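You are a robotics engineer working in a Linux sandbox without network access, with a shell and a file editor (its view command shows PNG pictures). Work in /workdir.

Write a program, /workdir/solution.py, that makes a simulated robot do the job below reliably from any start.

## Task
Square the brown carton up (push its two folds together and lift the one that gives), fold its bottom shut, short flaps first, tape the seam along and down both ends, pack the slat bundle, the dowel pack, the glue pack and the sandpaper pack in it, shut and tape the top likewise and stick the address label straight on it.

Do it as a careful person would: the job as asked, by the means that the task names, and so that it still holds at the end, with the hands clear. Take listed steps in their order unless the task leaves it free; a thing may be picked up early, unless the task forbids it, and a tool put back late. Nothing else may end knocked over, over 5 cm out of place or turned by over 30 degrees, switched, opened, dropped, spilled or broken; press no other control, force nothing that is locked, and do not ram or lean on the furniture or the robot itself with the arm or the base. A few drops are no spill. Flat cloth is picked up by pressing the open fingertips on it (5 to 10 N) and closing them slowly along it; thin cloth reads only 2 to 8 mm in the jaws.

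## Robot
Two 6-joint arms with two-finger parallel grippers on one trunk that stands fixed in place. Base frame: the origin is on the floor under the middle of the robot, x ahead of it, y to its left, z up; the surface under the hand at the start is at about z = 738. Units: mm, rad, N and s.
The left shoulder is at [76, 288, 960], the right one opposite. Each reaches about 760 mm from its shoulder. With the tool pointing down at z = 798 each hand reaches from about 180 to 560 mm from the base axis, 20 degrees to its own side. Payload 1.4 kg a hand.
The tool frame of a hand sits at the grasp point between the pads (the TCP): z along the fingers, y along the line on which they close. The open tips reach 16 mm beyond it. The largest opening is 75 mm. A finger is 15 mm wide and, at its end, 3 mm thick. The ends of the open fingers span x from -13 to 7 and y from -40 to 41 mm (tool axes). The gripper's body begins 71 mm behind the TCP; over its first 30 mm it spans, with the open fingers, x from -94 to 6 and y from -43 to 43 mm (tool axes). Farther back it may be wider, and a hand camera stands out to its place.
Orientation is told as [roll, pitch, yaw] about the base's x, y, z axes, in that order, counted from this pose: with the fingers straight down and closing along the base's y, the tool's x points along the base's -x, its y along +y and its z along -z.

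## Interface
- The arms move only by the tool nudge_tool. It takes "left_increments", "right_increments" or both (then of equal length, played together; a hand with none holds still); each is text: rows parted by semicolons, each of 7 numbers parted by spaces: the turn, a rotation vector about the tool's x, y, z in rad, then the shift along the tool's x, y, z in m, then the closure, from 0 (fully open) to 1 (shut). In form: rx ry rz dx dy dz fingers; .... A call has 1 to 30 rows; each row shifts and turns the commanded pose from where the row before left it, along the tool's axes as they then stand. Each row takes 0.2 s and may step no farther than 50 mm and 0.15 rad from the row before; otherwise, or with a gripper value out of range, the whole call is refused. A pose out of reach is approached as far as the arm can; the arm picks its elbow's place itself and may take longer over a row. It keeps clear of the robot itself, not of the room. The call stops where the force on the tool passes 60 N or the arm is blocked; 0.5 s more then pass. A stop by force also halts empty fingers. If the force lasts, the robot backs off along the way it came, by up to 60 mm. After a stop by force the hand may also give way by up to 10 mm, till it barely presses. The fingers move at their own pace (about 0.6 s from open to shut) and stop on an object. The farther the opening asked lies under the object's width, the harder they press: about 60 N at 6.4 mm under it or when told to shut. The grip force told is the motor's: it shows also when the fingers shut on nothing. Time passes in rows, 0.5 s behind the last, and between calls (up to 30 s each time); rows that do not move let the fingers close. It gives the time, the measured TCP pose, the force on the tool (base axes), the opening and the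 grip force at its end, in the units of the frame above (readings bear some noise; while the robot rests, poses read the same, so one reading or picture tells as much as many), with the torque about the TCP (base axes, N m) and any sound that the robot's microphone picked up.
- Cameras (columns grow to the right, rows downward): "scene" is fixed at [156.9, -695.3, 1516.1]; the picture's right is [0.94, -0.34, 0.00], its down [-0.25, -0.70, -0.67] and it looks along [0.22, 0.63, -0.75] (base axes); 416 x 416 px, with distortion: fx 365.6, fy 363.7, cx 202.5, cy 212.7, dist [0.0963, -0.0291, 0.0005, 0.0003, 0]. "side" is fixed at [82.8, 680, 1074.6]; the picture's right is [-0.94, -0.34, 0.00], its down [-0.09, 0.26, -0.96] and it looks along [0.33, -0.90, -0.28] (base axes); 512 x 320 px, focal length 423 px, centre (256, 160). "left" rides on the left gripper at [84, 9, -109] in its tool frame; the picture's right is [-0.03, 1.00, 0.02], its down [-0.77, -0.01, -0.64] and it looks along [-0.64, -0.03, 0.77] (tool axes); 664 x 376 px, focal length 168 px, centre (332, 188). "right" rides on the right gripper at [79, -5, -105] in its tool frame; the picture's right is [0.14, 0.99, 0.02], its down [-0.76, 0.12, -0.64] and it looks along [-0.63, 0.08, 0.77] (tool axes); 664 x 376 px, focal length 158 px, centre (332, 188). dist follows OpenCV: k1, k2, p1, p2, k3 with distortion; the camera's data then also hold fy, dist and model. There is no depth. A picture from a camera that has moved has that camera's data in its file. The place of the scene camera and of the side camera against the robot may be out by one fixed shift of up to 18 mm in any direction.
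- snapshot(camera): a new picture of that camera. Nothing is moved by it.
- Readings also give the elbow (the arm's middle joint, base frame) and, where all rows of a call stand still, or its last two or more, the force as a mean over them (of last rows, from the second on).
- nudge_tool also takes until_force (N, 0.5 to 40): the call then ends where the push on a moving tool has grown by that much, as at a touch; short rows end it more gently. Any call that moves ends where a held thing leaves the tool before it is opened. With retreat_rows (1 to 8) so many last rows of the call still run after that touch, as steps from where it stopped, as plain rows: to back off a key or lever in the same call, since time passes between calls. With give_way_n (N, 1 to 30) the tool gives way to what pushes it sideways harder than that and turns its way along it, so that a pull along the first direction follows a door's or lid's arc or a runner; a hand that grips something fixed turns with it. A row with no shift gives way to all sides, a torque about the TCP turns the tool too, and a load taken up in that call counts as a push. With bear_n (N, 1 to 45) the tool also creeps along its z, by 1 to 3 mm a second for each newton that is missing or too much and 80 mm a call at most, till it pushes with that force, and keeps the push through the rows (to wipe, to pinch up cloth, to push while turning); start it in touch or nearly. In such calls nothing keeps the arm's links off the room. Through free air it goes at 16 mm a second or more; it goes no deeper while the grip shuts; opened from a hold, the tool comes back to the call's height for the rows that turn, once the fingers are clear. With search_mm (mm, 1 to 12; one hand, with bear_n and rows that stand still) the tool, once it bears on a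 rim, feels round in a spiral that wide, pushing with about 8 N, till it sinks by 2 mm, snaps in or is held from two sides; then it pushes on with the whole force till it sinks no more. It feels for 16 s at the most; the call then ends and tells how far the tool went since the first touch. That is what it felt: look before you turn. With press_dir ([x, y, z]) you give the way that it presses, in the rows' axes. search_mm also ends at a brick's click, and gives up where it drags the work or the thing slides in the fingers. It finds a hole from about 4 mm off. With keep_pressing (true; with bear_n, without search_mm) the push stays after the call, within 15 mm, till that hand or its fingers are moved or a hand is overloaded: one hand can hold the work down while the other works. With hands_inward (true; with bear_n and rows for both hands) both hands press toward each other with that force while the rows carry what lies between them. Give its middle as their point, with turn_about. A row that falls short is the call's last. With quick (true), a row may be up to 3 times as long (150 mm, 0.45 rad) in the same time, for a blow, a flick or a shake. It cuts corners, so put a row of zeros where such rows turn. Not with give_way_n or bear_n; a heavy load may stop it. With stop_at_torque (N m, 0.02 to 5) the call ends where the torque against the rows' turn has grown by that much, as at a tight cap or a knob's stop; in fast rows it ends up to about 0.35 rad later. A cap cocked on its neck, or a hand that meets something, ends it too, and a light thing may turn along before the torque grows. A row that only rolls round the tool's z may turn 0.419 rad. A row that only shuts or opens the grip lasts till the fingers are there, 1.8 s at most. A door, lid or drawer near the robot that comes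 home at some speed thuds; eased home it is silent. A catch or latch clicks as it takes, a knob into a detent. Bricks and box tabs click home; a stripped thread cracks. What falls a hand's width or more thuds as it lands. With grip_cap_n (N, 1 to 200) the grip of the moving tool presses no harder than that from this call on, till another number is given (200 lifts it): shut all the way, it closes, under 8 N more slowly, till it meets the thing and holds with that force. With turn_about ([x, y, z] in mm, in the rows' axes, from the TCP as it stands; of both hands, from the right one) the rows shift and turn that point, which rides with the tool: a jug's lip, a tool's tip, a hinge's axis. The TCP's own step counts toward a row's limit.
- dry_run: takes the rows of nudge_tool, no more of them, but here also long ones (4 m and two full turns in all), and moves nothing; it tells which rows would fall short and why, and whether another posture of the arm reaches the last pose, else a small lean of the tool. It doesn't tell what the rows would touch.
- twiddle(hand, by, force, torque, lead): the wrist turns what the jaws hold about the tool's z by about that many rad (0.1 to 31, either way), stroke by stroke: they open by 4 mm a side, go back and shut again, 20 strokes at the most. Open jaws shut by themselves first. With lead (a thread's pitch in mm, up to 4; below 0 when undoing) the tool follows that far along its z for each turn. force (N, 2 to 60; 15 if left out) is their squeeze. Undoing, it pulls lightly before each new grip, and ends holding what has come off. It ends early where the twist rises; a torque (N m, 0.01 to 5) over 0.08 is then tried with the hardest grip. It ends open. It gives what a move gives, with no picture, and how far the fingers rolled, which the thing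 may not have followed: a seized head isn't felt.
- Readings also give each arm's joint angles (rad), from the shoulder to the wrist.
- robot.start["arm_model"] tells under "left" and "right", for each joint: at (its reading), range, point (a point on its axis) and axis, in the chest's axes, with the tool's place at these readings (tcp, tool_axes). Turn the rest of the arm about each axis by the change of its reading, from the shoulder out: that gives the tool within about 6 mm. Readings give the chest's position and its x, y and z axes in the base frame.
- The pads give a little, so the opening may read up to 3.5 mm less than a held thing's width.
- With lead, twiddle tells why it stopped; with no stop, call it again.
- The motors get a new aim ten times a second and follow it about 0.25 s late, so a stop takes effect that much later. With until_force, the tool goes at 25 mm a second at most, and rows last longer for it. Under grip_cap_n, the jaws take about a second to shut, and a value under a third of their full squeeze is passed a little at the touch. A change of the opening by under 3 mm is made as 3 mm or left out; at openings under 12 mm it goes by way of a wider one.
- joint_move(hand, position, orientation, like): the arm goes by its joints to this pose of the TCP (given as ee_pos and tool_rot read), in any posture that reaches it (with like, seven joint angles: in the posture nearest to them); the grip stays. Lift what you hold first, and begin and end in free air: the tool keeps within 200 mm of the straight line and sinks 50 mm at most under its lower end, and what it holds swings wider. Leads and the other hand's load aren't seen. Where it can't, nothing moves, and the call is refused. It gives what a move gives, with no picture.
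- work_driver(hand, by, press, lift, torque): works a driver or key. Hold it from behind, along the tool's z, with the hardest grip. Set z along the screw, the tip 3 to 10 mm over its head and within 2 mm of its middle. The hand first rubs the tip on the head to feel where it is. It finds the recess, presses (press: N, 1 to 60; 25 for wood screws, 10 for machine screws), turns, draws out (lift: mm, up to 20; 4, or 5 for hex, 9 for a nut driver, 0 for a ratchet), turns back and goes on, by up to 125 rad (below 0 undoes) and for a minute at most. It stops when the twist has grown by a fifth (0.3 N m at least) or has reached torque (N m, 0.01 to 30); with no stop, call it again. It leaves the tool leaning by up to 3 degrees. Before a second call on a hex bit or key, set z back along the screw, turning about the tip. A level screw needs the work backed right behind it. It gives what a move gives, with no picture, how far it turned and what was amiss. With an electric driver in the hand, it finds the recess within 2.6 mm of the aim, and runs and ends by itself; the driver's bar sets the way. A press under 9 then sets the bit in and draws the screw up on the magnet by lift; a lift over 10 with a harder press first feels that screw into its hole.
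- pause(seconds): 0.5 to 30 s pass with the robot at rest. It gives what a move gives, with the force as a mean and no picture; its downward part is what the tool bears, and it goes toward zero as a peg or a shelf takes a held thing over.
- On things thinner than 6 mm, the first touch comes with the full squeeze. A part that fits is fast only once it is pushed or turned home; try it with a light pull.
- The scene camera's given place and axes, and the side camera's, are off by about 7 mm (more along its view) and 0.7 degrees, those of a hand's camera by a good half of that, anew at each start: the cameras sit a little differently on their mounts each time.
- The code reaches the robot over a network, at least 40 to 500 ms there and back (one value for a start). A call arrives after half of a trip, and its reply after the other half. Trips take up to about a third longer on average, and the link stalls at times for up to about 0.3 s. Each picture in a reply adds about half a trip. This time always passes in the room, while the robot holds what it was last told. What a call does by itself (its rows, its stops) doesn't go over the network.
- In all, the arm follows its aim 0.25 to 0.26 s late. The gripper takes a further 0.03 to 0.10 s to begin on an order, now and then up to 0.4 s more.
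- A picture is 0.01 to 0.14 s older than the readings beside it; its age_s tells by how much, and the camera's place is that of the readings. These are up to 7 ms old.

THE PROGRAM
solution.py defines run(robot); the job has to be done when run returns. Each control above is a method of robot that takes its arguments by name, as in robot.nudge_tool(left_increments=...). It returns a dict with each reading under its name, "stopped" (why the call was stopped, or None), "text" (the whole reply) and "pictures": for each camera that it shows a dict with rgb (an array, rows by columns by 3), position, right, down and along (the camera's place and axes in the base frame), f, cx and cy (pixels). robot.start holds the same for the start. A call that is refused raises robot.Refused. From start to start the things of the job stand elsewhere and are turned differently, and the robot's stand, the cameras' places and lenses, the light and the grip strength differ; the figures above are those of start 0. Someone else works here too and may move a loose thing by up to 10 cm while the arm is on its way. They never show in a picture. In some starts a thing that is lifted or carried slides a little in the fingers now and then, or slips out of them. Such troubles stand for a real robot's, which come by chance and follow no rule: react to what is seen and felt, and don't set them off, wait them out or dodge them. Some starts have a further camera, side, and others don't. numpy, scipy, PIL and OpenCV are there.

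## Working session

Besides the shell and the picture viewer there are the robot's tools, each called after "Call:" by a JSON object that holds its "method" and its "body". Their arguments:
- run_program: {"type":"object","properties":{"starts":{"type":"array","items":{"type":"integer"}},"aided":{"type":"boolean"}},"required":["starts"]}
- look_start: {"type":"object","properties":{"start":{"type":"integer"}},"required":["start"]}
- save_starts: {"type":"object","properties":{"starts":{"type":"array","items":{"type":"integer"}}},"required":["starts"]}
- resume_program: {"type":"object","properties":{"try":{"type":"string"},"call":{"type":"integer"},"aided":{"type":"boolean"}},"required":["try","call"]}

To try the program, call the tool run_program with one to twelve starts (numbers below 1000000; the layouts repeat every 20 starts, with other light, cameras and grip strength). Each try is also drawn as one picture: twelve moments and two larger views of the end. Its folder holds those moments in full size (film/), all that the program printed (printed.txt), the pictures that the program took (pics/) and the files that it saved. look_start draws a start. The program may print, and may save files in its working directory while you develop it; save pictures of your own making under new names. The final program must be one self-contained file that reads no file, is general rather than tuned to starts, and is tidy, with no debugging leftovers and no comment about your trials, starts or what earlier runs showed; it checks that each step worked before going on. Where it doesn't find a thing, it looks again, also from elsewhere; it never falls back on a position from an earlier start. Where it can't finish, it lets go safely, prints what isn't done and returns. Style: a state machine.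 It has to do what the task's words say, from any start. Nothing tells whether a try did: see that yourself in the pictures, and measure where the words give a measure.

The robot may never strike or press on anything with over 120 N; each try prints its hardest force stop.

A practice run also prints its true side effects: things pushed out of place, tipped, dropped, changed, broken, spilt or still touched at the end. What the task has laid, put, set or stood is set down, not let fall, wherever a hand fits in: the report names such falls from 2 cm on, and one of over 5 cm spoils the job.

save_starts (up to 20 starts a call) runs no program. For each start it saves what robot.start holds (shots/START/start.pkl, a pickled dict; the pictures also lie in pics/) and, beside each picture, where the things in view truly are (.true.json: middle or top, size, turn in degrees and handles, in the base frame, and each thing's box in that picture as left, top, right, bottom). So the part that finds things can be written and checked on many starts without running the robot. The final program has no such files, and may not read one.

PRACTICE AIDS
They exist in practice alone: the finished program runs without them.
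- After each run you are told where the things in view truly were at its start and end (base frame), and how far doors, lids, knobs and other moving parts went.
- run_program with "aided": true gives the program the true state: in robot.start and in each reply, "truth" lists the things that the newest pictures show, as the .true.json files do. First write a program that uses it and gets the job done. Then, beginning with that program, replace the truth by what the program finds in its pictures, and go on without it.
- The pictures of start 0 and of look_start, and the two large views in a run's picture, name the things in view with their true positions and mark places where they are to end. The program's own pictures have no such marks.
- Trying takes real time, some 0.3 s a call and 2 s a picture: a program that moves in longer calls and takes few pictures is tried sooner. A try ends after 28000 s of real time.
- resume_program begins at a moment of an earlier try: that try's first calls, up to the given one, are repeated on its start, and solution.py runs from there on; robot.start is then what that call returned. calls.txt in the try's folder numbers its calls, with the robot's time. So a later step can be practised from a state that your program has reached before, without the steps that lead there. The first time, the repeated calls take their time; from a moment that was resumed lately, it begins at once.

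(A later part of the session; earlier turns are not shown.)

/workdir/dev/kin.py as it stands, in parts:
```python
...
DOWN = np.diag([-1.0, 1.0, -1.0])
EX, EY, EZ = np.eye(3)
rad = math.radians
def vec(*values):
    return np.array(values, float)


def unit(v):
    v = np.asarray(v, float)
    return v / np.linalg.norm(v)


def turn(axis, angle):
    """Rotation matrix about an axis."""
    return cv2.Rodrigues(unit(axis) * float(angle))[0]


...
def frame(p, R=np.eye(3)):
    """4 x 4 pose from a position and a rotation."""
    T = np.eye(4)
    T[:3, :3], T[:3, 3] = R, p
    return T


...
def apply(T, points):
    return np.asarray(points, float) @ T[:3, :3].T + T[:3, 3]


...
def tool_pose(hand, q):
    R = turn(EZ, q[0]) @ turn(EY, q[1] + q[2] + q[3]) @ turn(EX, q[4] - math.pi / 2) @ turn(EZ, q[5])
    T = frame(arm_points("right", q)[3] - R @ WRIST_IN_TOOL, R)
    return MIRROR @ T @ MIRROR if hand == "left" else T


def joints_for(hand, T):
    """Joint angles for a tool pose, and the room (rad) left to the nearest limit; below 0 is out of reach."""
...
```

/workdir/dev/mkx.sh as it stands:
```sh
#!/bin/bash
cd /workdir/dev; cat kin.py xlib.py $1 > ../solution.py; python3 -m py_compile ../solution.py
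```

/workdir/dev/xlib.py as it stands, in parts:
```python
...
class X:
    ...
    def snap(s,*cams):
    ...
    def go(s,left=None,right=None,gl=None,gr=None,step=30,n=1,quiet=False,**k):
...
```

Call:
{"method": "run_program", "body": {"starts": [0], "aided": true}}

```text
start 0: the program ran to its end; ended at 21 s after 32 calls; force stops 0; side effects: carton back is still touched; carton left is still touched; picture: runs/003_start0/film.png
truly, at the start (base frame, mm): brown carton middle [326.0, -129.0, 740.0], turned -94.0 degrees; slat bundle middle [342.0, 55.0, 750.0], turned -11.0 degrees; brown carton inside top [281.0, -125.0, 827.0], turned -94.0 degrees; dowel pack middle [316.0, 240.0, 754.0], turned -93.0 degrees; glue pack middle [571.0, -87.0, 755.0], turned 47.0 degrees; sandpaper pack middle [569.0, 123.0, 750.0], turned 93.0 degrees; address label middle [509.0, -488.0, 814.0], turned -94.0 degrees; brown carton back wall middle [313.0, -298.0, 750.0], turned to 178.0 degrees (shut 90.0, open 0.0); brown carton back top flap middle [407.0, -305.0, 750.0], turned to 0.0 degrees (shut 90.0, open 0.0); brown carton right wall middle [310.0, -333.0, 743.0], turned to 2.0 degrees (shut 90.0, open 0.0); brown carton right top flap middle [400.0, -340.0, 743.0], turned to -0.0 degrees (shut 90.0, open 0.0); brown carton back bottom flap middle [219.0, -291.0, 750.0], turned to 0.0 degrees (shut 90.0, open 0.0); brown carton left wall middle [328.0, -94.0, 747.0], turned to 2.0 degrees (shut 90.0, open 0.0); brown carton right bottom flap middle [221.0, -326.0, 743.0], turned to -0.0 degrees (shut 90.0, open 0.0); brown carton front top flap middle [419.0, -136.0, 740.0], turned to 0.0 degrees (shut 90.0, open 0.0); brown carton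 left bottom flap middle [239.0, -87.0, 747.0], turned to 0.0 degrees (shut 90.0, open 0.0)
truly, at the end (base frame, mm): brown carton middle [325.0, -116.0, 741.0], turned -93.0 degrees; slat bundle middle [342.0, 55.0, 750.0], turned -11.0 degrees; dowel pack middle [316.0, 240.0, 754.0], turned -93.0 degrees; glue pack middle [571.0, -87.0, 755.0], turned 47.0 degrees; sandpaper pack middle [569.0, 123.0, 750.0], turned 93.0 degrees; address label middle [509.0, -488.0, 814.0], turned -94.0 degrees; brown carton left wall middle [327.0, -81.0, 747.0], turned to 2.0 degrees (shut 90.0, open 0.0); brown carton left top flap middle [417.0, -86.0, 747.0], turned to 0.0 degrees (shut 90.0, open 0.0); brown carton back wall middle [316.0, -286.0, 750.0], turned to 178.0 degrees (shut 90.0, open 0.0); brown carton left bottom flap middle [237.0, -76.0, 747.0], turned to 0.0 degrees (shut 90.0, open 0.0); brown carton right bottom flap middle [224.0, -316.0, 743.0], turned to -0.0 degrees (shut 90.0, open 0.0); brown carton front top flap middle [419.0, -121.0, 741.0], turned to 0.0 degrees (shut 90.0, open 0.0); brown carton back top flap middle [409.0, -291.0, 750.0], turned to 0.0 degrees (shut 90.0, open 0.0); brown carton front bottom flap middle [231.0, -111.0, 741.0], turned to 0.0 degrees (shut 90.0, open 0.0); brown carton back bottom flap middle [222.0, -281.0, 750.0], turned to 0.0 degrees (shut 90.0, open 0.0); red tape gun middle [303.0, -563.0, 767.0], turned -38.0 degrees
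truly, parts that move: brown carton back wall turns from 90 (shut) to 0 (open) degrees: 178 at the start, 178 to 178 on the way, 178 at the end; brown carton back top flap turns from 90 (shut) to 0 (open) degrees: 0 at the start, 0 to 0 on the way, 0 at the end; brown carton right wall turns from 90 (shut) to 0 (open) degrees: 2 at the start, 2 to 2 on the way, 2 at the end; brown carton right top flap turns from 90 (shut) to 0 (open) degrees: -0 at the start, -0 to -0 on the way, -0 at the end; brown carton back bottom flap turns from 90 (shut) to 0 (open) degrees: 0 at the start, 0 to 0 on the way, 0 at the end; brown carton left wall turns from 90 (shut) to 0 (open) degrees: 2 at the start, 2 to 2 on the way, 2 at the end; brown carton right bottom flap turns from 90 (shut) to 0 (open) degrees: -0 at the start, -0 to -0 on the way, -0 at the end; brown carton front top flap turns from 90 (shut) to 0 (open) degrees: 0 at the start, 0 to 0 on the way, 0 at the end
 0.7] w 0.0 
   snap 6 scene bbf=0 brown[ 326 -129  740] y-94.0 t0 btf=0 bw=178 fbf=0 lbf=0 ltf=0 lw=2 rbf=0 red t[ 303 -563  767] y-38.0 t0 rw=2
l t 14.2 at [335.4  -8.  756.4] err [1.  1.3 2.4] [-0.2 -0.2 -0.1] F [-0.6, 1.2, -0.8] w 0.0 
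r t 14.2 at [ 305.2 -428.3  754.6] err [-0.2 -5.   0.6] [-1.  -0.   0.1] F [-0.2, -0.8, 1.6] w 0.0 
   snap 7 scene bbf=0 brown[ 326 -129  740] y-94.0 t0 btf=0 bw=178 fbf=0 lbf=0 ltf=0 lw=2 rbf=0 red t[ 303 -563  767] y-38.0 t0 rw=2
l t 15.4 at [334.6 -10.2 757. ] err [0.6 4.1 3. ] [ 0.1  0.1 -0. ] F [-0.8, 1.2, -0.1] w 0.0 
r t 15.4 at [ 306.5 -425.1  754.7] err [ 0.7 -6.8  0.7] [-1.2 -0.2 -0. ] F [0.8, -0.2, -0.5] w 0.0 
   snap 8 scene bbf=0 brown[ 325 -129  740] y-94.0 t0 btf=0 bw=178 fbf=0 lbf=0 ltf=0 lw=2 rbf=0 red t[ 303 -563  767] y-38.0 t0 rw=2
l t 16.6 at [333.8  -8.3 756.7] err [-0.2  6.   2.7] [ 0.7  0.2 -0. ] F [-0.7, 3.9, 2.3] w 0.0 
r t 16.6 at [ 307.4 -422.5  754.6] err [ 1.3 -9.2  0.6] [-1.6 -0.3  0.2] F [0.4, -3.0, -0.7] w 0.0 
   snap 9 scene bbf=0 brown[ 325 -126  740] y-94.0 t0 btf=0 bw=178 fbf=0 lbf=0 ltf=0 lw=2 rbf=0 red t[ 303 -563  767] y-38.0 t0 rw=2
l t 17.6 at [333.6  -5.7 757.1] err [-0.4  8.6  3.1] [ 1.4  0.3 -0. ] F [0.9, 1.2, 0.7] w 0.0 
r t 17.6 at [ 307.2 -418.9  754.4] err [  0.7 -10.6   0.4] [-2.2 -0.   0.3] F [0.1, -1.3, 0.5] w 0.0 
   snap 10 scene bbf=0 brown[ 325 -123  740] y-94.0 t0 btf=0 bw=178 fbf=0 lbf=0 ltf=0 lw=2 rbf=0 red t[ 303 -563  767] y-38.0 t0 rw=2
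l t 18.8 at [333.5  -4.3 757. ] err [-0.5 10.   3. ] [ 1.9  0.3 -0.1] F [-0.5, 2.4, 0.3] w 0.0 
r t 18.8 at [ 307.7 -417.2  754.7] err [  0.9 -13.9   0.7] [-2.6 -0.1  0.3] F [0.0, -2.8, -0.7] w 0.0 
   snap 11 scene bbf=0 brown[ 325 -122  740] y-94.0 t0 btf=0 bw=178 fbf=0 lbf=0 ltf=0 lw=2 rbf=0 red t[ 303 -563  767] y-38.0 t0 rw=2
l t 20.2 at [332.6   0.6 757.5] err [-1.4 14.9  3.5] [ 3.1  0.5 -0. ] F [-0.1, 4.0, 1.7] w 0.0 
r t 20.2 at [ 310.7 -411.1  754.5] err [  3.2 -17.7   0.5] [-3.8 -0.4  0.4] F [0.6, -4.3, 1.2] w 0.0 
   snap 12 scene bbf=0 brown[ 325 -116  741] y-93.0 t0 btf=0 bw=178 fbf=0 lbf=0 ltf=0 lw=2 rbf=0 red t[ 303 -563  767] y-38.0 t0 rw=2
   snap 13 side bbf=0 brown[ 325 -116  741] y-93.0 t0 btf=0 bw=178 fbf=0 lbf=0 ltf=0 lw=2 rbf=0 red t[ 303 -563  767] y-38.0 t0 rw=2
   snap 14 left bbf=0 brown[ 325 -116  741] y-93.0 t0 btf=0 bw=178 fbf=0 ftf=0 lbf=0 ltf=0 lw=2 rbf=0 rw=2
   snap 15 right bbf=0 brown[ 325 -116  741] y-93.0 t0 btf=0 bw=178 fbf=0 ftf=0 lbf=0 ltf=0 lw=2 rbf=0 red t[ 303 -563  767] y-38.0 t0
```

```bash
cd /workdir; ls runs/003_start0; grep -v snap runs/003_start0/printed.txt | head -24; python3 dev/sheet.py 003 3 660 side left right
```

```text
calls.txt
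film
film.png
log.pkl
pics
printed.txt
solution.py
/workdir/runs/003_start0
l t 2.2 at [335.5  12.9 840. ] err [-0.3  2.2  2. ] [ 0.   0.3 -0. ] F [-1.9, 0.8, 0.3] w 0.0 
r t 2.2 at [ 305.2 -442.9  841.2] err [1.2 0.3 3.2] [-0.4 -0.4 -0. ] F [1.8, -0.6, 0.1] w 0.0 
l t 3.9 at [338.2  10.  777.1] err [ 2.4 -0.7  4.1] [-0.3  0.  -0. ] F [0.0, -0.5, 0.0] w 0.0 
r t 3.9 at [ 305.9 -444.7  776.4] err [ 1.9 -1.5  3.4] [-0.3 -0.4 -0. ] F [-0.6, -0.1, 0.6] w 0.0 
l t 5.0 at [337.4  10.5 768.4] err [ 1.6 -0.2  3.4] [-0.3 -0.1 -0. ] F [1.3, -0.7, -0.4] w 0.0 
r t 5.0 at [ 304.9 -444.7  768.1] err [ 0.9 -1.5  3.1] [-0.3 -0.4 -0.1] F [1.6, -0.1, 0.6] w 0.0 
l t 6.0 at [337.2  10.8 764.8] err [1.4 0.1 3.8] [-0.3  0.  -0. ] F [0.8, 0.6, -0.1] w 0.0 
r t 6.0 at [ 304.  -444.   763.1] err [-0.  -0.8  2.1] [-0.3 -0.4 -0.1] F [0.6, -0.9, 1.0] w 0.0 
l t 7.0 at [336.3  11.3 759.3] err [0.5 0.6 2.3] [-0.1  0.2 -0. ] F [-0.9, 1.1, 0.1] w 0.0 
r t 7.0 at [ 304.1 -443.4  758.6] err [ 0.1 -0.2  1.6] [-0.2 -0.1 -0. ] F [0.0, 0.4, 0.0] w 0.0 
l t 8.0 at [336.8  11.  756.1] err [1.  0.3 3.1] [-0.2  0.1 -0. ] F [0.4, 0.2, 0.1] w 0.0 
r t 8.0 at [ 305.1 -444.1  754.8] err [ 1.1 -0.9  1.8] [-0.3 -0.4 -0. ] F [0.0, -0.4, -0.1] w 0.0 
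l t 9.1 at [337.3  10.3 755.5] err [ 1.5 -0.4  6.5] [-0.3  0.  -0. ] F [-0.3, 0.7, 4.1] w 0.0 
r t 9.1 at [ 305.1 -444.4  754.3] err [ 1.1 -1.2  5.3] [-0.3 -0.4 -0. ] F [0.1, 1.0, 1.9] w 0.0 
l t 10.1 at [337.3  10.2 755.3] err [ 1.5 -0.5 10.3] [-0.3  0.  -0. ] F [-1.2, 1.4, 3.2] w 0.0 
r t 10.1 at [ 305.  -444.4  753.8] err [ 1.  -1.2  8.8] [-0.3 -0.4 -0. ] F [-1.1, 0.8, 4.7] w 0.0 
l t 11.1 at [337.1  10.4 755.9] err [ 1.3 -0.3  1.9] [-0.2  0.  -0. ] F [1.7, 0.3, 2.4] w 0.0 
r t 11.1 at [ 304.4 -444.   754.6] err [ 0.4 -0.8  0.6] [-0.4 -0.3 -0. ] F [1.2, -0.7, 1.9] w 0.0 
l t 12.8 at [336.    2.2 756.1] err [0.9 1.5 2.1] [-0.1 -0.1 -0.1] F [-0.3, 0.6, 1.0] w 0.0 
r t 12.8 at [ 306.  -438.6  754.6] err [ 1.3 -5.3  0.6] [-0.8 -0.3  0.1] F [0.5, -0.6, 0.7] w 0.0 
l t 14.2 at [335.4  -8.  756.4] err [1.  1.3 2.4] [-0.2 -0.2 -0.1] F [-0.6, 1.2, -0.8] w 0.0 
r t 14.2 at [ 305.2 -428.3  754.6] err [-0.2 -5.   0.6] [-1.  -0.   0.1] F [-0.2, -0.8, 1.6] w 0.0 
l t 15.4 at [334.6 -10.2 757. ] err [0.6 4.1 3. ] [ 0.1  0.1 -0. ] F [-0.8, 1.2, -0.1] w 0.0 
/workdir/runs/003_start0 8
```

View /workdir/pics/z.png

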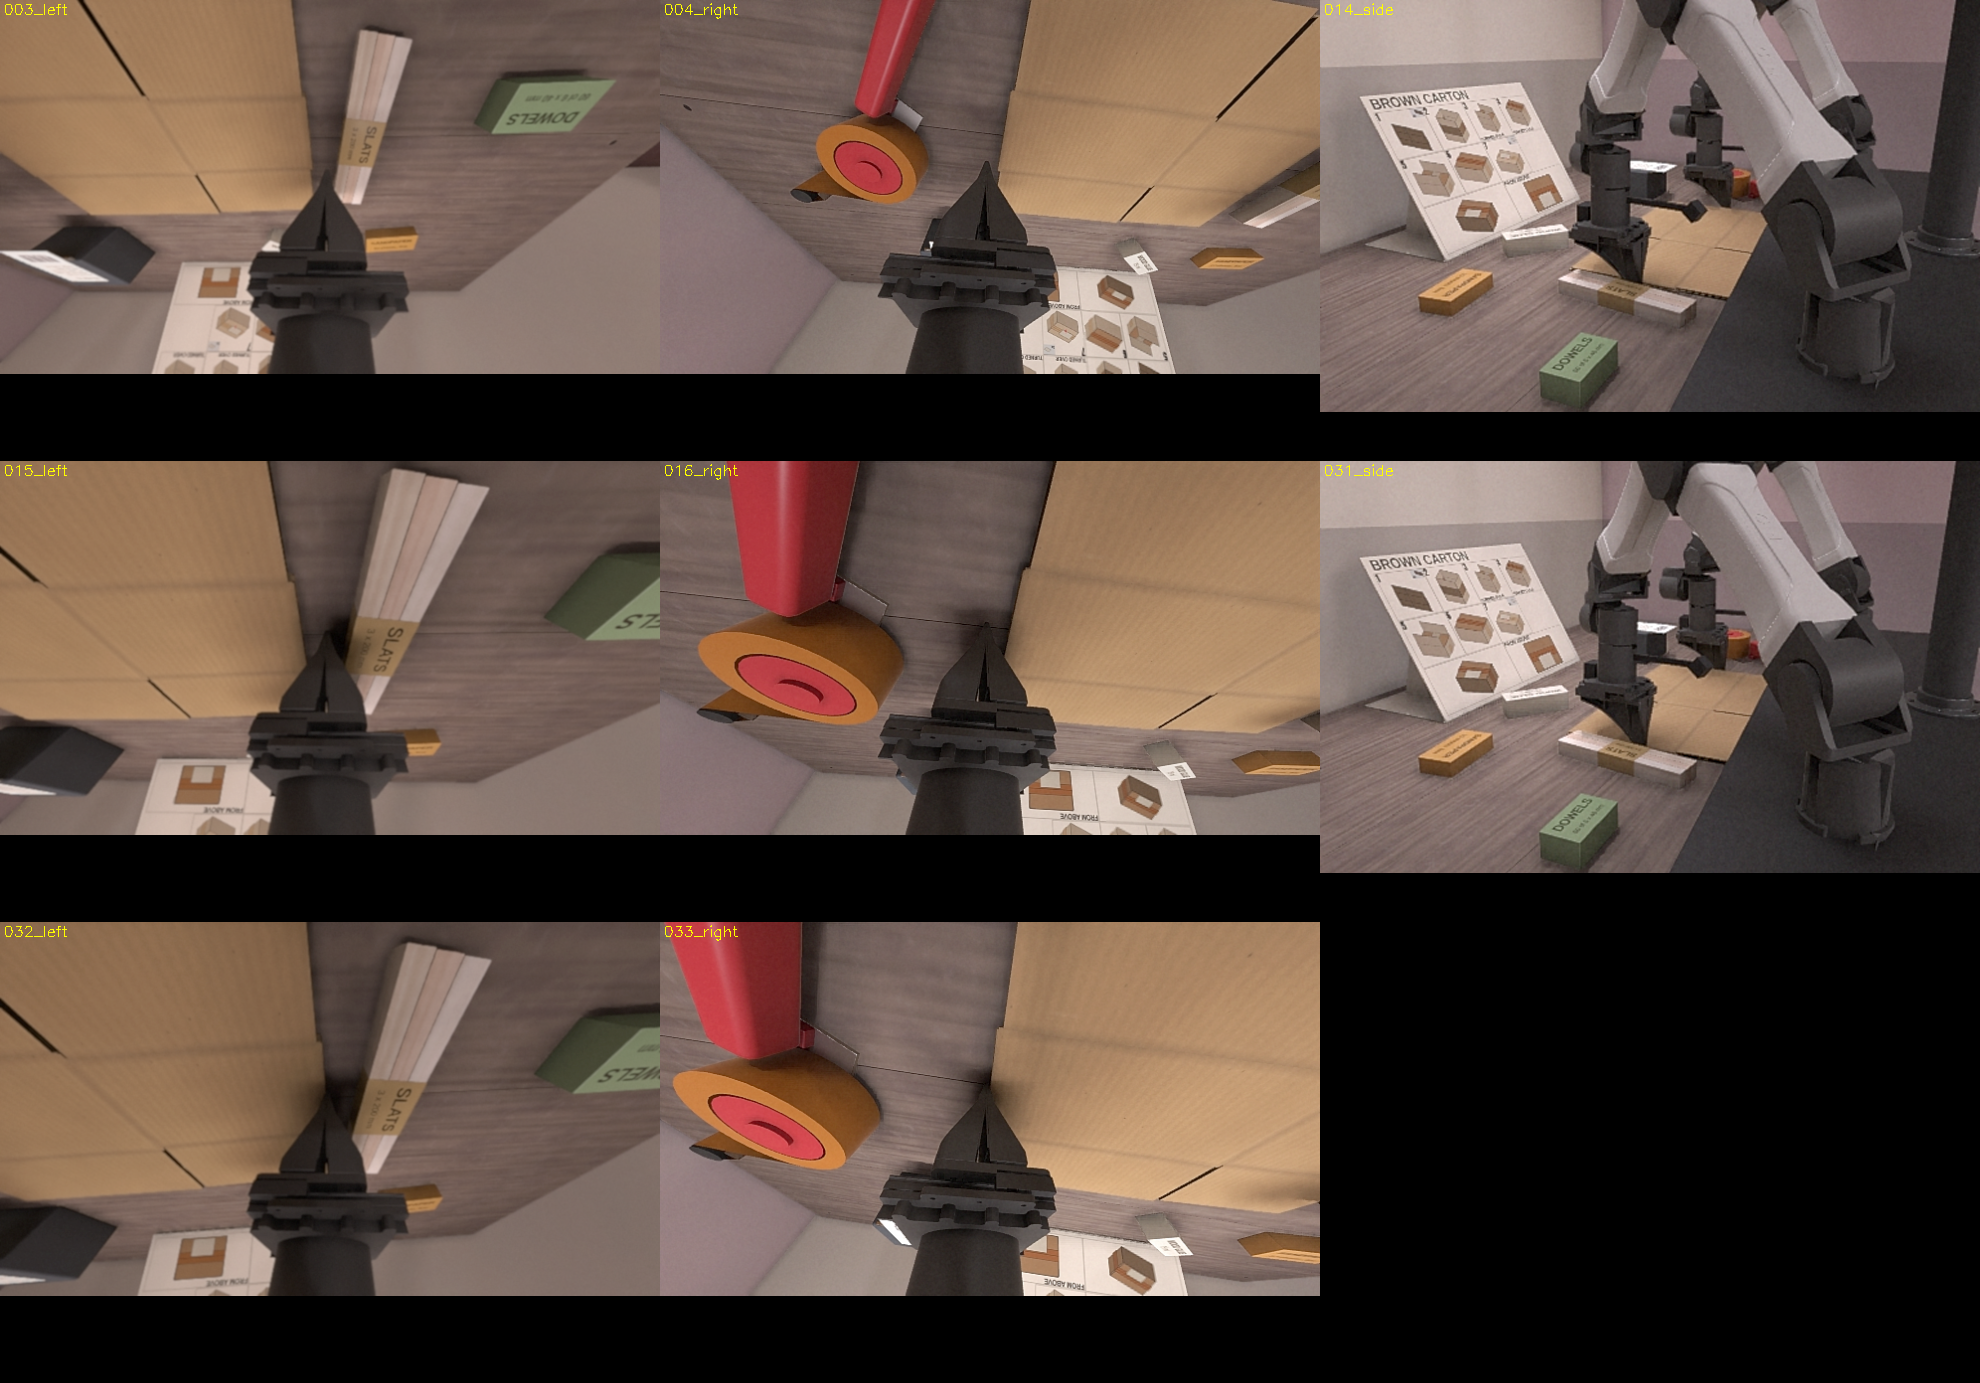

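```bash
cd /workdir; cat > dev/x1.py <<'E'
def main(x):
    c=x.truth['brown carton']; yaw=rad(c['yaw']+90); C=frame([*c['centre'][:2],c['foot_top_z'][0]],turn(EZ,yaw))
    P=lambda p,a=0: C@frame(p,turn(EX,rad(a))@DOWN)@frame([3,0,-16])
    x.go(P([0,135,100]),P([0,-310,100],20),gl=1,gr=1)
    x.go(P([0,135,0],-10),P([0,-310,0],20))
    x.go(P([0,100,-2],-15),P([0,-275,0],22),step=5)
    x.snap('scene')
    for a in (5,10,20,30,45,60,75,90,105,120):
        r=155; t=rad(a)
        x.go(P([0,100,-2],-15),P([0,-120-r*math.cos(t),r*math.sin(t)-min(a,30)*0.3],22+min(a,60)*0.3),step=8); x.snap('scene')
    x.snap('side')
    for a in (110,100,90,80,70,55):
        r=155; t=rad(a)
        x.go(None,P([0,-120-r*math.cos(t),max(r*math.sin(t)-9,0)],40),step=8); x.snap('scene')
    x.go(P([0,140,100],-15),P([0,-290,130],40)); x.snap('scene','side')
    x.r.pause(seconds=10); x.snap('scene')
E
dev/mkx.sh x1.py
```

```text
(no output)
```

Call:
{"method": "run_program", "body": {"starts": [0], "aided": true}}

```text
start 0: the program ran to its end; ended at 45 s after 42 calls; force stops 0; side effects: none; picture: runs/004_start0/film.png
truly, at the start (base frame, mm): brown carton middle [326.0, -129.0, 740.0], turned -94.0 degrees; slat bundle middle [342.0, 55.0, 750.0], turned -11.0 degrees; brown carton inside top [281.0, -125.0, 827.0], turned -94.0 degrees; dowel pack middle [316.0, 240.0, 754.0], turned -93.0 degrees; glue pack middle [571.0, -87.0, 755.0], turned 47.0 degrees; sandpaper pack middle [569.0, 123.0, 750.0], turned 93.0 degrees; address label middle [509.0, -488.0, 814.0], turned -94.0 degrees; brown carton back wall middle [313.0, -298.0, 750.0], turned to 178.0 degrees (shut 90.0, open 0.0); brown carton back top flap middle [407.0, -305.0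, 750.0], turned to 0.0 degrees (shut 90.0, open 0.0); brown carton right wall middle [310.0, -333.0, 743.0], turned to 2.0 degrees (shut 90.0, open 0.0); brown carton right top flap middle [400.0, -340.0, 743.0], turned to -0.0 degrees (shut 90.0, open 0.0); brown carton back bottom flap middle [219.0, -291.0, 750.0], turned to 0.0 degrees (shut 90.0, open 0.0); brown carton left wall middle [328.0, -94.0, 747.0], turned to 2.0 degrees (shut 90.0, open 0.0); brown carton right bottom flap middle [221.0, -326.0, 743.0], turned to -0.0 degrees (shut 90.0, open 0.0); brown carton front top flap middle [419.0, -136.0, 740.0], turned to 0.0 degrees (shut 90.0, open 0.0); brown carton left bottom flap middle [239.0, -87.0, 747.0], turned to 0.0 degrees (shut 90.0, open 0.0)
truly, at the end (base frame, mm): brown carton middle [324.0, -122.0, 740.0], turned -93.0 degrees; slat bundle middle [323.0, 137.0, 750.0], turned 13.0 degrees; brown carton inside top [280.0, -120.0, 827.0], turned -93.0 degrees; dowel pack middle [316.0, 240.0, 754.0], turned -93.0 degrees; glue pack middle [571.0, -87.0, 755.0], turned 47.0 degrees; sandpaper pack middle [569.0, 123.0, 750.0], turned 93.0 degrees; address label middle [509.0, -488.0, 814.0], turned -94.0 degrees; brown carton left wall middle [326.0, -87.0, 747.0], turned to 2.0 degrees (shut 90.0, open 0.0); brown carton left top flap middle [416.0, -91.0, 748.0], turned to -0.6 degrees (shut 90.0, open 0.0); brown carton left bottom flap middle [236.0, -82.0, 747.0], turned to -0.4 degrees (shut 90.0, open 0.0); brown carton right wall middle [314.0, -327.0, 743.0], turned to 2.0 degrees (shut 90.0, open 0.0); brown carton back wall middle [316.0, -291.0, 750.0], turned to 178.0 degrees (shut 90.0, open 0.0); brown carton right bottom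 flap middle [224.0, -322.0, 744.0], turned to 0.5 degrees (shut 90.0, open 0.0); red tape gun middle [303.0, -563.0, 767.0], turned -38.0 degrees; brown carton right top flap middle [404.0, -331.0, 744.0], turned to 0.7 degrees (shut 90.0, open 0.0); brown carton front top flap middle [418.0, -126.0, 741.0], turned to 0.8 degrees (shut 90.0, open 0.0)
truly, parts that move: brown carton back wall turns from 90 (shut) to 0 (open) degrees: 178 at the start, 178 to 178 on the way, 178 at the end; brown carton back top flap turns from 90 (shut) to 0 (open) degrees: 0 at the start, 0 to 0 on the way, 0 at the end; brown carton right wall turns from 90 (shut) to 0 (open) degrees: 2 at the start, 2 to 2 on the way, 2 at the end; brown carton right top flap turns from 90 (shut) to 0 (open) degrees: -0 at the start, -0 to 0.7 on the way, 0.7 at the end; brown carton back bottom flap turns from 90 (shut) to 0 (open) degrees: 0 at the start, 0 to 0 on the way, 0 at the end; brown carton left wall turns from 90 (shut) to 0 (open) degrees: 2 at the start, 2 to 2.1 on the way, 2 at the end; brown carton right bottom flap turns from 90 (shut) to 0 (open) degrees: -0 at the start, -0 to 0.5 on the way, 0.5 at the end; brown carton front top flap turns from 90 (shut) to 0 (open) degrees: 0 at the start, -0.1 to 0.8 on the way, 0.8 at the end
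.3  70.6 755.4] err [-21.   95.5   3.9] [21.3  5.2 -0.2] F [0.3, 17.8, 8.5] w 0.0 
r t 20.3 at [ 387.2 -306.7  883.1] err [ 70.5 -88.   -7.9] [-20.5 -17.7  -2.9] F [5.0, -23.2, 7.2] w 0.0 
   snap 9 scene bbf=0 brown[334 -38 777] y-78.0 t18 bw=178 fbf=0 ftf=0 lbf=0 ltf=0 lw=2 rbf=0 rw=2
l t 22.3 at [289.4  88.5 755.9] err [-40.9 113.4   4.4] [25.5  9.5 -1.2] F [-1.8, 19.5, 7.5] w 0.0 
r t 22.3 at [ 416.  -274.9  874.2] err [ 96.7 -93.5  -1.3] [-22.4 -22.9  -6.6] F [6.8, -24.2, 5.9] w 0.0 
   snap 10 scene bbf=0 brown[329 -17 775] y-70.0 t17 btf=0 bw=178 fbf=0 ftf=0 lbf=0 ltf=0 lw=2 rbf=0
   snap 11 side bbf=0 brown[329 -17 775] y-70.0 t17 btf=0 bw=178 fbf=0 ftf=0 lbf=0 ltf=0 lw=2 rbf=0
r t 24.0 at [ 389.3 -283.5  875.1] err [ 71.7 -77.6 -11.8] [-20.7 -17.6  -3.5] F [5.4, -18.5, 5.0] w 0.0 
   snap 12 scene bbf=0 brown[319 -17 775] y-74.0 t17 bw=178 fbf=0 ftf=0 lbf=0 ltf=0 lw=2 rbf=0 rw=2
r t 25.6 at [ 359.9 -291.7  878.5] err [ 44.1 -59.8 -15.4] [-17.2 -11.4  -0.9] F [2.1, -15.8, 4.8] w 0.0 
   snap 13 scene bbf=0 brown[309 -19 776] y-79.0 t18 bw=178 fbf=0 ftf=0 lbf=0 ltf=0 lw=2 rbf=0 rw=2
r t 27.2 at [ 334.3 -299.4  883.2] err [ 20.4 -40.6 -13.1] [-11.7  -5.9   0.5] F [0.9, -9.6, 2.7] w 0.0 
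   snap 14 scene bbf=0 brown[301 -22 778] y-83.0 t19 btf=0 bw=178 fbf=0 ftf=0 lbf=0 ltf=0 lw=2 rbf=0
r t 28.8 at [ 316.  -310.5  883.7] err [  4.  -24.9 -10.2] [-7.5 -1.8  1. ] F [-1.0, -5.7, 2.0] w 0.0 
   snap 15 scene brown[295 -31 779] y-86.0 t19 btf=0 bw=178 fbf=0 ftf=0 lbf=0 ltf=0 lw=2 rbf=0 rw=2
r t 30.4 at [ 313.4 -330.8  878.3] err [  3.2 -19.2  -8.6] [-5.9 -1.3  1.1] F [0.2, -5.0, 0.4] w 0.0 
   snap 16 scene brown[296 -49 778] y-87.0 t18 btf=0 bw=178 fbf=0 ftf=0 lbf=0 ltf=0 lw=2 rbf=0 rw=2
r t 32.3 at [ 309.2 -361.1  862.9] err [  1.5 -13.7  -5.3] [-4.1 -1.   1. ] F [-0.1, -3.7, 0.8] w 0.0 
   snap 17 scene brown[299 -74 773] y-88.0 t16 btf=0 bw=178 fbf=0 ftf=0 lbf=0 ltf=0 lw=2 rbf=0 rw=2
l t 33.9 at [331.9  13.2 849.1] err [-1.2 -1.8 -4.4] [ 0.7  0.1 -0.1] F [0.9, -0.8, -0.6] w 0.0 
r t 33.9 at [ 302.6 -429.5  880.8] err [ 0.5 -1.2  0.5] [-0.2 -0.2 -0. ] F [-1.5, 1.0, 0.0] w 0.0 
   snap 18 scene brown[ 324 -122  740] y-93.0 t0 bw=178 fbf=0 ftf=0 lbf=0 ltf=0 lw=2 rbf=0 red t[ 303 -563  767] y-38.0 t0 rw=2
   snap 19 side brown[ 324 -122  740] y-93.0 t0 bw=178 fbf=0 ftf=0 lbf=0 ltf=0 lw=2 rbf=0 red t[ 303 -563  767] y-38.0 t0 rw=2
   snap 20 scene brown[ 324 -122  740] y-93.0 t0 bw=178 fbf=0 ftf=0 lbf=0 ltf=0 lw=2 rbf=0 red t[ 303 -563  767] y-38.0 t0 rw=2
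```

```bash
cd /workdir; head -36 runs/004_start0/printed.txt | cut -c1-130; python3 dev/sheet.py - 7 280 scene
```

```text
l t 2.2 at [332.6   8.9 855.4] err [0.2 3.  1.4] [ 0.   0.4 -0. ] F [-1.5, 0.3, 0.6] w 0.0 
r t 2.2 at [ 299.5 -443.3  854.9] err [-1.5  0.2  1.9] [-0.6  0.2 -0. ] F [-0.9, 0.9, 0.2] w 0.0 
l t 3.6 at [334.9   7.5 757.1] err [ 2.3 -1.2  3.3] [ 0.3 -0.4  0.1] F [-0.6, 0.2, 0.6] w 0.0 
r t 3.6 at [ 303.3 -446.   756.2] err [ 2.3 -2.5  3.2] [-0.4 -0.1  0.3] F [0.1, 0.6, -0.7] w 0.0 
l t 5.6 at [332.7  -8.1 755.9] err [ 2.4 16.8  4.4] [3.1 0.3 0.2] F [0.5, 4.3, 3.1] w 0.0 
r t 5.6 at [ 304.9 -426.6  754.2] err [  1.5 -17.5   1.4] [-3.  -0.8  0.6] F [-0.3, -4.5, 4.1] w 0.0 
   snap 0 scene bbf=0 brown[ 326 -128  740] y-94.0 t0 btf=0 bw=178 fbf=0 ftf=0 lbf=0 ltf=0 lw=2 red t[ 303 -563  767] y-38.0 t0
l t 6.8 at [332.7  -8.1 755.9] err [ 2.4 16.8  4.4] [3.2 0.3 0.2] F [0.5, 4.2, 5.1] w 0.0 
r t 6.8 at [ 304.7 -426.7  758.3] err [  1.3 -17.8  -6.4] [-4.6 -0.7  0.9] F [0.0, -4.0, -0.5] w 0.0 
   snap 1 scene bbf=0 brown[ 326 -128  741] y-94.0 t0 btf=0 bw=178 fbf=0 ftf=0 lbf=0 ltf=0 lw=2 red t[ 303 -563  767] y-38.0 t0
l t 8.0 at [332.7  -8.1 755.9] err [ 2.4 16.8  4.4] [3.2 0.3 0.2] F [0.6, 3.8, 5.0] w 0.0 
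r t 8.0 at [ 308.4 -426.7  769.7] err [  4.9 -19.2  -6.7] [-4.8 -1.   0.8] F [0.4, -3.3, -1.4] w 0.0 
   snap 2 scene bbf=0 brown[ 327 -128  745] y-94.0 t2 btf=0 bw=178 fbf=0 ftf=0 lbf=0 ltf=0 lw=2 red t[ 303 -563  767] y-38.0 t0
l t 9.4 at [332.7  -8.1 755.9] err [ 2.4 16.8  4.4] [3.2 0.3 0.2] F [0.1, 4.4, 5.2] w 0.0 
r t 9.4 at [ 308.8 -425.   791. ] err [  4.8 -23.7  -8.1] [-6.2 -1.4  1.1] F [-1.2, -4.5, 0.0] w 0.0 
   snap 3 scene brown[ 327 -128  751] y-94.0 t5 btf=0 bw=178 fbf=0 ftf=0 lbf=0 ltf=0 lw=2 rbf=0 red t[ 303 -563  767] y-38.0 t0
l t 10.8 at [332.7  -8.  755.9] err [ 2.4 16.9  4.4] [3.2 0.3 0.2] F [0.1, 5.4, 5.0] w 0.0 
r t 10.8 at [ 310.2 -422.4  810. ] err [  5.5 -31.8 -10.2] [-8.  -1.7  1.6] F [-0.8, -6.2, -0.2] w 0.0 
   snap 4 scene brown[ 327 -127  757] y-94.0 t8 btf=0 bw=178 fbf=0 ftf=0 lbf=0 ltf=0 lw=2 rbf=0 rw=2
l t 12.6 at [332.7  -7.9 755.9] err [ 2.4 17.   4.4] [3.2 0.3 0.3] F [0.1, 4.8, 7.0] w 0.0 
r t 12.6 at [ 315.5 -416.2  835.7] err [  9.2 -49.1 -15.9] [-12.1  -3.2   2.1] F [-0.7, -9.6, 1.3] w 0.0 
   snap 5 scene brown[ 329 -126  764] y-93.0 t11 btf=0 bw=178 fbf=0 ftf=0 lbf=0 ltf=0 lw=2 rbf=0 rw=2
l t 14.3 at [333.4  -1.8 755.8] err [ 3.1 23.1  4.3] [4.6 0.3 0.9] F [2.2, 7.0, 9.2] w 0.0 
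r t 14.3 at [ 323.5 -403.3  856.1] err [ 15.  -67.2 -19.4] [-16.7  -5.4   2.6] F [-0.7, -15.2, 3.6] w 0.0 
   snap 6 scene bbf=0 brown[ 331 -118  770] y-92.0 t14 btf=0 bw=178 fbf=0 ftf=0 lbf=0 ltf=0 lw=2 rbf=0
l t 16.3 at [334.4  15.5 755.6] err [ 4.1 40.4  4.1] [8.6 0.2 1.3] F [2.4, 9.8, 9.8] w 0.0 
r t 16.3 at [ 342.5 -378.   874.6] err [ 31.4 -79.2 -16.4] [-18.6  -9.9   1.6] F [-0.2, -18.7, 5.4] w 0.0 
   snap 7 scene bbf=0 brown[338 -99 775] y-89.0 t17 btf=0 bw=178 fbf=0 ftf=0 lbf=0 ltf=0 lw=2 rbf=0
l t 18.3 at [327.4  42.  755.4] err [-2.9 66.9  3.9] [14.8  1.6  1. ] F [1.5, 13.7, 7.2] w 0.0 
r t 18.3 at [ 362.7 -344.4  881.9] err [ 48.8 -85.6 -14.4] [-20.6 -13.4  -0. ] F [0.5, -22.2, 6.9] w 0.0 
   snap 8 scene bbf=0 brown[339 -69 777] y-85.0 t18 bw=178 fbf=0 ftf=0 lbf=0 ltf=0 lw=2 rbf=0 rw=2
l t 20.3 at [309.3  70.6 755.4] err [-21.   95.5   3.9] [21.3  5.2 -0.2] F [0.3, 17.8, 8.5] w 0.0 
r t 20.3 at [ 387.2 -306.7  883.1] err [ 70.5 -88.   -7.9] [-20.5 -17.7  -2.9] F [5.0, -23.2, 7.2] w 0.0 
   snap 9 scene bbf=0 brown[334 -38 777] y-78.0 t18 bw=178 fbf=0 ftf=0 lbf=0 ltf=0 lw=2 rbf=0 rw=2
l t 22.3 at [289.4  88.5 755.9] err [-40.9 113.4   4.4] [25.5  9.5 -1.2] F [-1.8, 19.5, 7.5] w 0.0 
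r t 22.3 at [ 416.  -274.9  874.2] err [ 96.7 -93.5  -1.3] [-22.4 -22.9  -6.6] F [6.8, -24.2, 5.9] w 0.0 
/workdir/runs/004_start0 19
```

View /workdir/pics/z.png

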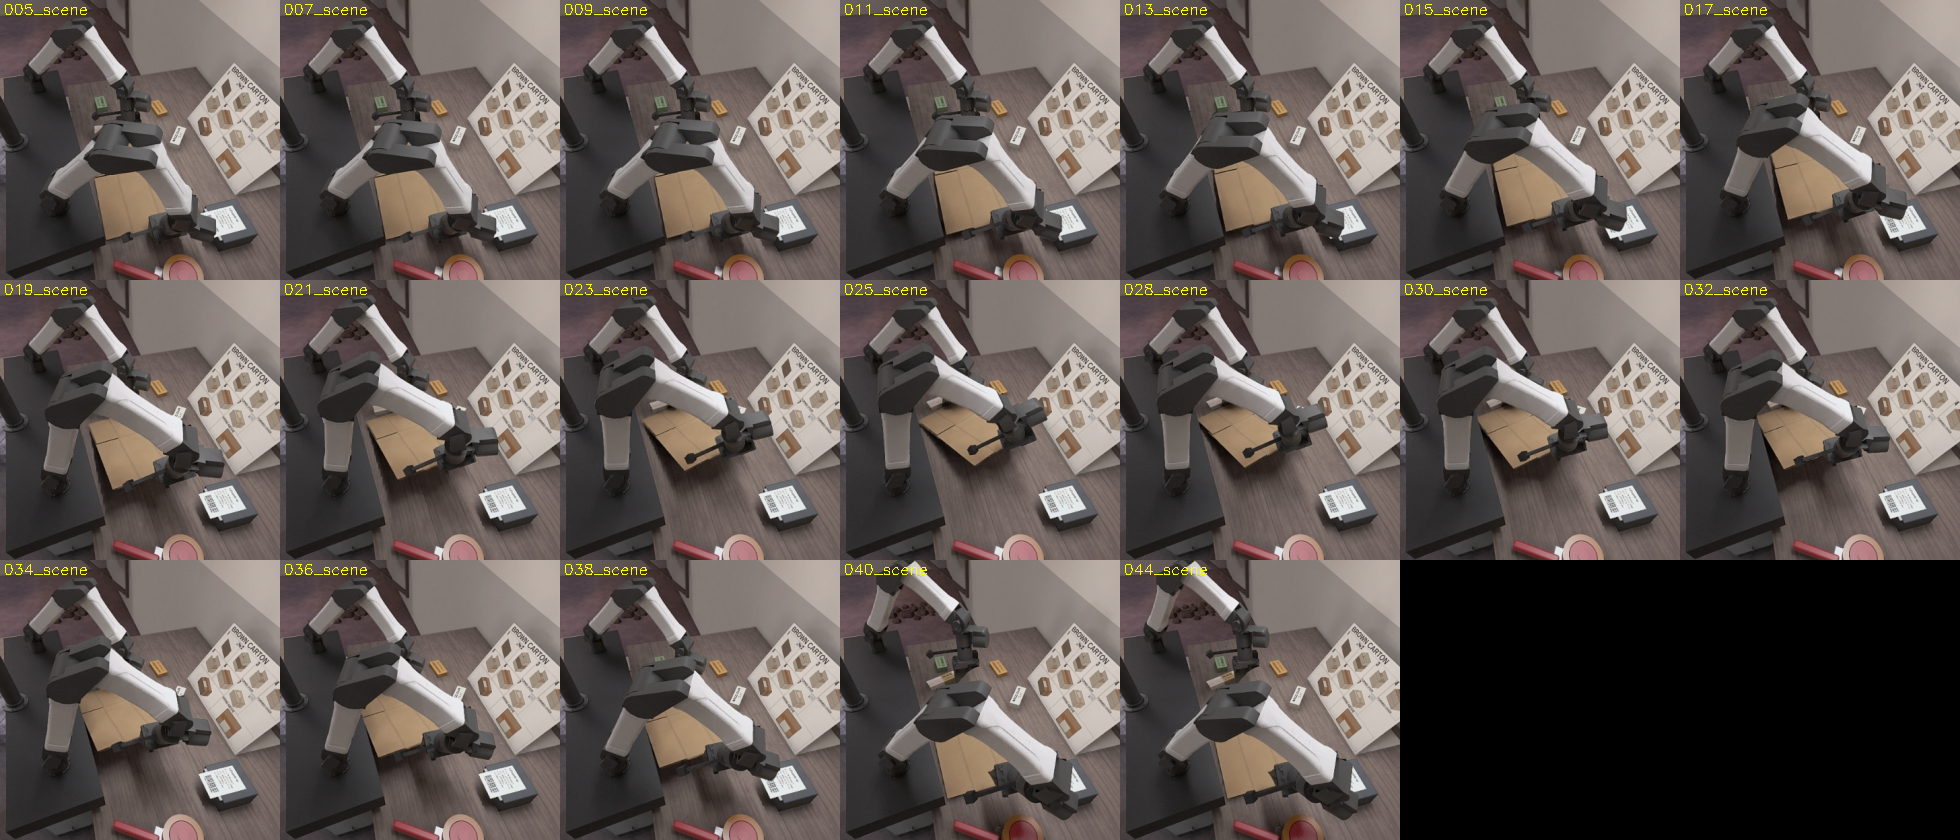

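```bash
cd /workdir; cat >> dev/kin.py <<'E'


JOINT_STIFFNESS = vec(80, 80, 80, 10, 10, 10)       # N m / rad


def jacobian(hand, q, point):
    """How a point of the tool (m) and the tool's turn (rad) follow the joints."""
    T = tool_pose(hand, q)
    J = np.zeros((6, 6))
    for j in range(6):
        Tj = tool_pose(hand, q + 1e-5 * np.eye(6)[j])
        W = (Tj[:3, :3] @ T[:3, :3].T) / 1e-5
        J[:, j] = [*((apply(Tj, point) - apply(T, point)) / 1e-2), W[2, 1], W[0, 2], W[1, 0]]
    return J


def leaning(hand, T, force, point=(0, 0, 0), torque=(0, 0, 0)):
    """The command with which the soft arm stands at T while it exerts a force at a point of the tool."""
    q = joints_for(hand, T)[0]
    return tool_pose(hand, q + jacobian(hand, q, point).T @ np.r_[force, torque] / JOINT_STIFFNESS)
E
cat > dev/x1.py <<'E'
def main(x):
    c=x.truth['brown carton']; yaw=rad(c['yaw']+90); C=frame([*c['centre'][:2],c['foot_top_z'][0]],turn(EZ,yaw))
    P=lambda p,a=0: C@frame(p,turn(EX,rad(a))@DOWN)@frame([3,0,-16])
    x.go(P([0,135,100]),P([0,-310,100],20),gl=1,gr=1)
    x.go(P([0,135,0],-5),P([0,-310,0],20))
    tip=(-3,0,10)
    def both(F,z,y=-293):
        d=C[:3,:3]@unit([0,410,-z])
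        x.go(leaning('left',P([0,124,-1],-5),-F*d*[1,1,0],tip),leaning('right',P([0,y,z],20),F*d,tip),step=6); x.snap('scene')
        return x.truth['back wall']['now']<172 or x.truth['left wall']['now']>8
    both(6,0); both(8,25)
    for F in (14,20,25,30,35,40,45,50):
        if both(F,25): break
    x.snap('side','left','right')
E
dev/mkx.sh x1.py
```

```text
(no output)
```

Call:
{"method": "run_program", "body": {"starts": [0], "aided": true}}

```text
start 0: the program ran to its end; ended at 34 s after 26 calls; force stops 0; side effects: none; picture: runs/005_start0/film.png
truly, at the start (base frame, mm): brown carton middle [326.0, -129.0, 740.0], turned -94.0 degrees; slat bundle middle [342.0, 55.0, 750.0], turned -11.0 degrees; brown carton inside top [281.0, -125.0, 827.0], turned -94.0 degrees; dowel pack middle [316.0, 240.0, 754.0], turned -93.0 degrees; glue pack middle [571.0, -87.0, 755.0], turned 47.0 degrees; sandpaper pack middle [569.0, 123.0, 750.0], turned 93.0 degrees; address label middle [509.0, -488.0, 814.0], turned -94.0 degrees; brown carton back wall middle [313.0, -298.0, 750.0], turned to 178.0 degrees (shut 90.0, open 0.0); brown carton back top flap middle [407.0, -305.0, 750.0], turned to 0.0 degrees (shut 90.0, open 0.0); brown carton right wall middle [310.0, -333.0, 743.0], turned to 2.0 degrees (shut 90.0, open 0.0); brown carton right top flap middle [400.0, -340.0, 743.0], turned to -0.0 degrees (shut 90.0, open 0.0); brown carton back bottom flap middle [219.0, -291.0, 750.0], turned to 0.0 degrees (shut 90.0, open 0.0); brown carton left wall middle [328.0, -94.0, 747.0], turned to 2.0 degrees (shut 90.0, open 0.0); brown carton right bottom flap middle [221.0, -326.0, 743.0], turned to -0.0 degrees (shut 90.0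, open 0.0); brown carton front top flap middle [419.0, -136.0, 740.0], turned to 0.0 degrees (shut 90.0, open 0.0); brown carton left bottom flap middle [239.0, -87.0, 747.0], turned to 0.0 degrees (shut 90.0, open 0.0)
truly, at the end (base frame, mm): brown carton middle [323.0, -140.0, 740.0], turned -95.0 degrees; slat bundle middle [342.0, 55.0, 750.0], turned -11.0 degrees; brown carton inside top [278.0, -136.0, 827.0], turned -95.0 degrees; dowel pack middle [316.0, 240.0, 754.0], turned -93.0 degrees; glue pack middle [571.0, -87.0, 755.0], turned 47.0 degrees; sandpaper pack middle [569.0, 123.0, 750.0], turned 93.0 degrees; address label middle [509.0, -488.0, 814.0], turned -94.0 degrees; brown carton back wall middle [309.0, -309.0, 750.0], turned to 178.0 degrees (shut 90.0, open 0.0); brown carton back bottom flap middle [216.0, -301.0, 750.0], turned to 0.2 degrees (shut 90.0, open 0.0); brown carton right wall middle [306.0, -344.0, 743.0], turned to 2.0 degrees (shut 90.0, open 0.0); brown carton right bottom flap middle [217.0, -337.0, 743.0], turned to -0.0 degrees (shut 90.0, open 0.0); brown carton front bottom flap middle [229.0, -132.0, 740.0], turned to 0.0 degrees (shut 90.0, open 0.0); brown carton left wall middle [326.0, -105.0, 747.0], turned to 2.0 degrees (shut 90.0, open 0.0); brown carton back top flap middle [403.0, -317.0, 750.0], turned to 0.1 degrees (shut 90.0, open 0.0); brown carton left bottom flap middle [236.0, -97.0, 747.0], turned to 0.1 degrees (shut 90.0, open 0.0); brown carton right top flap middle [396.0, -351.0, 743.0], turned to -0.0 degrees (shut 90.0, open 0.0)
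truly, parts that move: brown carton back wall turns from 90 (shut) to 0 (open) degrees: 178 at the start, 177.9 to 178 on the way, 178 at the end; brown carton back top flap turns from 90 (shut) to 0 (open) degrees: 0 at the start, 0 to 0.1 on the way, 0.1 at the end; brown carton right wall turns from 90 (shut) to 0 (open) degrees: 2 at the start, 2 to 2 on the way, 2 at the end; brown carton right top flap turns from 90 (shut) to 0 (open) degrees: -0 at the start, -0 to -0 on the way, -0 at the end; brown carton back bottom flap turns from 90 (shut) to 0 (open) degrees: 0 at the start, 0 to 0.2 on the way, 0.2 at the end; brown carton left wall turns from 90 (shut) to 0 (open) degrees: 2 at the start, 2 to 2.1 on the way, 2 at the end; brown carton right bottom flap turns from 90 (shut) to 0 (open) degrees: -0 at the start, -0 to -0 on the way, -0 at the end; brown carton front top flap turns from 90 (shut) to 0 (open) degrees: 0 at the start, 0 to 0.1 on the way, 0.1 at the end

   snap 4 scene bbf=0 brown[ 326 -127  747] y-94.0 t3 bw=178 fbf=0 ftf=0 lbf=0 ltf=0 lw=2 rbf=0 red t[ 303 -563  767] y-38.0 t0
l t 16.5 at [333.9 -16.5 761.3] err [ -1.6 159.1 -89.5] [37.2  4.6  7.2] F [3.1, 27.4, 3.1] w 0.0 
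r t 16.5 at [ 297.3 -416.6  778.8] err [  29.6 -118.5  -56.9] [-30.5 -13.4  10.6] F [-2.9, -27.9, 0.9] w 0.0 
   snap 5 scene bbf=0 brown[ 326 -127  747] y-94.0 t3 bw=177 fbf=0 ftf=0 lbf=0 ltf=0 lw=2 rbf=0 red t[ 303 -563  767] y-38.0 t0
  >> ['stops so far: 1', 'stopped in row 6 (left hand): the arm was blocked (hand on something outside); the commanded pose is now the measured one']
l t 19.0 at [325.9  -2.3 761.1] err [  -2.8  195.2 -114.2] [48.4  3.6  8. ] F [-0.6, 1.4, -0.3] w 0.0 stopped in row 6 (left hand): the arm was blocked (hand on something outside); the commanded pose is now the measured one
r t 19.0 at [ 296.  -428.5  773.8] err [  30.7 -146.3  -76.3] [-38.9 -17.   15.9] F [-1.1, 0.0, 0.2] w 0.0 stopped in row 6 (left hand): the arm was blocked (hand on something outside); the commanded pose is now the measured one
   snap 6 scene bbf=0 brown[ 323 -131  740] y-94.0 t0 btf=0 bw=178 fbf=0 ftf=0 lbf=0 ltf=0 lw=2 red t[ 303 -563  767] y-38.0 t0
  >> ['stops so far: 1']
  >> ['stops so far: 1']
l t 29.1 at [ 335.  -216.9  918.9] err [15.3 -0.4 18. ] [-4.5 -0.5  2.4] F [-1.3, 0.2, -0.3] w 0.0 
r t 29.1 at [ 271.3 -262.6  882.4] err [ 7.   5.5 17.3] [ 4.2  0.1 -2.2] F [-0.1, 0.2, 0.1] w 0.0 
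   snap 7 scene bbf=0 brown[ 323 -140  740] y-95.0 t0 btf=0 bw=178 fbf=0 ftf=0 ltf=0 lw=2 rbf=0 rw=2
  >> ['stops so far: 1']
l t 31.1 at [ 325.4 -231.2  942.2] err [16.7  1.3 15. ] [-4.2 -0.2  2.5] F [-1.5, 2.3, 0.7] w 0.0 
r t 31.1 at [ 273.6 -250.7  897.9] err [ 8.8  4.9 17.6] [ 4.1 -0.3 -2.2] F [1.1, -0.2, 0.0] w 0.0 
   snap 8 scene bbf=0 brown[ 323 -140  740] y-95.0 t0 btf=0 bw=178 fbf=0 lbf=0 lw=2 rbf=0 rtf=0 rw=2
  >> ['stops so far: 1']
l t 33.1 at [ 311.1 -242.8  966.7] err [15.3  2.6 13. ] [-4.1  0.   2.4] F [-0.5, 0.3, -0.9] w 0.0 
r t 33.1 at [ 274.7 -242.   913.2] err [ 7.9  2.9 17.9] [ 4.  -0.3 -2.2] F [-0.3, 0.1, 0.3] w 0.0 
   snap 9 scene bbf=0 brown[ 323 -140  740] y-95.0 t0 btf=0 bw=178 fbf=0 lbf=0 lw=2 rbf=0 rtf=0 rw=2
   snap 10 side bbf=0 brown[ 323 -140  740] y-95.0 t0 btf=0 bw=178 fbf=0 lbf=0 lw=2 rbf=0 rtf=0 rw=2
   snap 11 left bbf=0 brown[ 323 -140  740] y-95.0 t0 btf=0 bw=178 fbf=0 lbf=0 lw=2 rbf=0 rtf=0 rw=2
   snap 12 right bbf=0 brown[ 323 -140  740] y-95.0 t0 btf=0 bw=178 fbf=0 lbf=0 lw=2 rbf=0 rtf=0 rw=2
```

```bash
cd /workdir; python3 dev/sheet.py - 3 660 side left right
```

```text
/workdir/runs/005_start0 3
```

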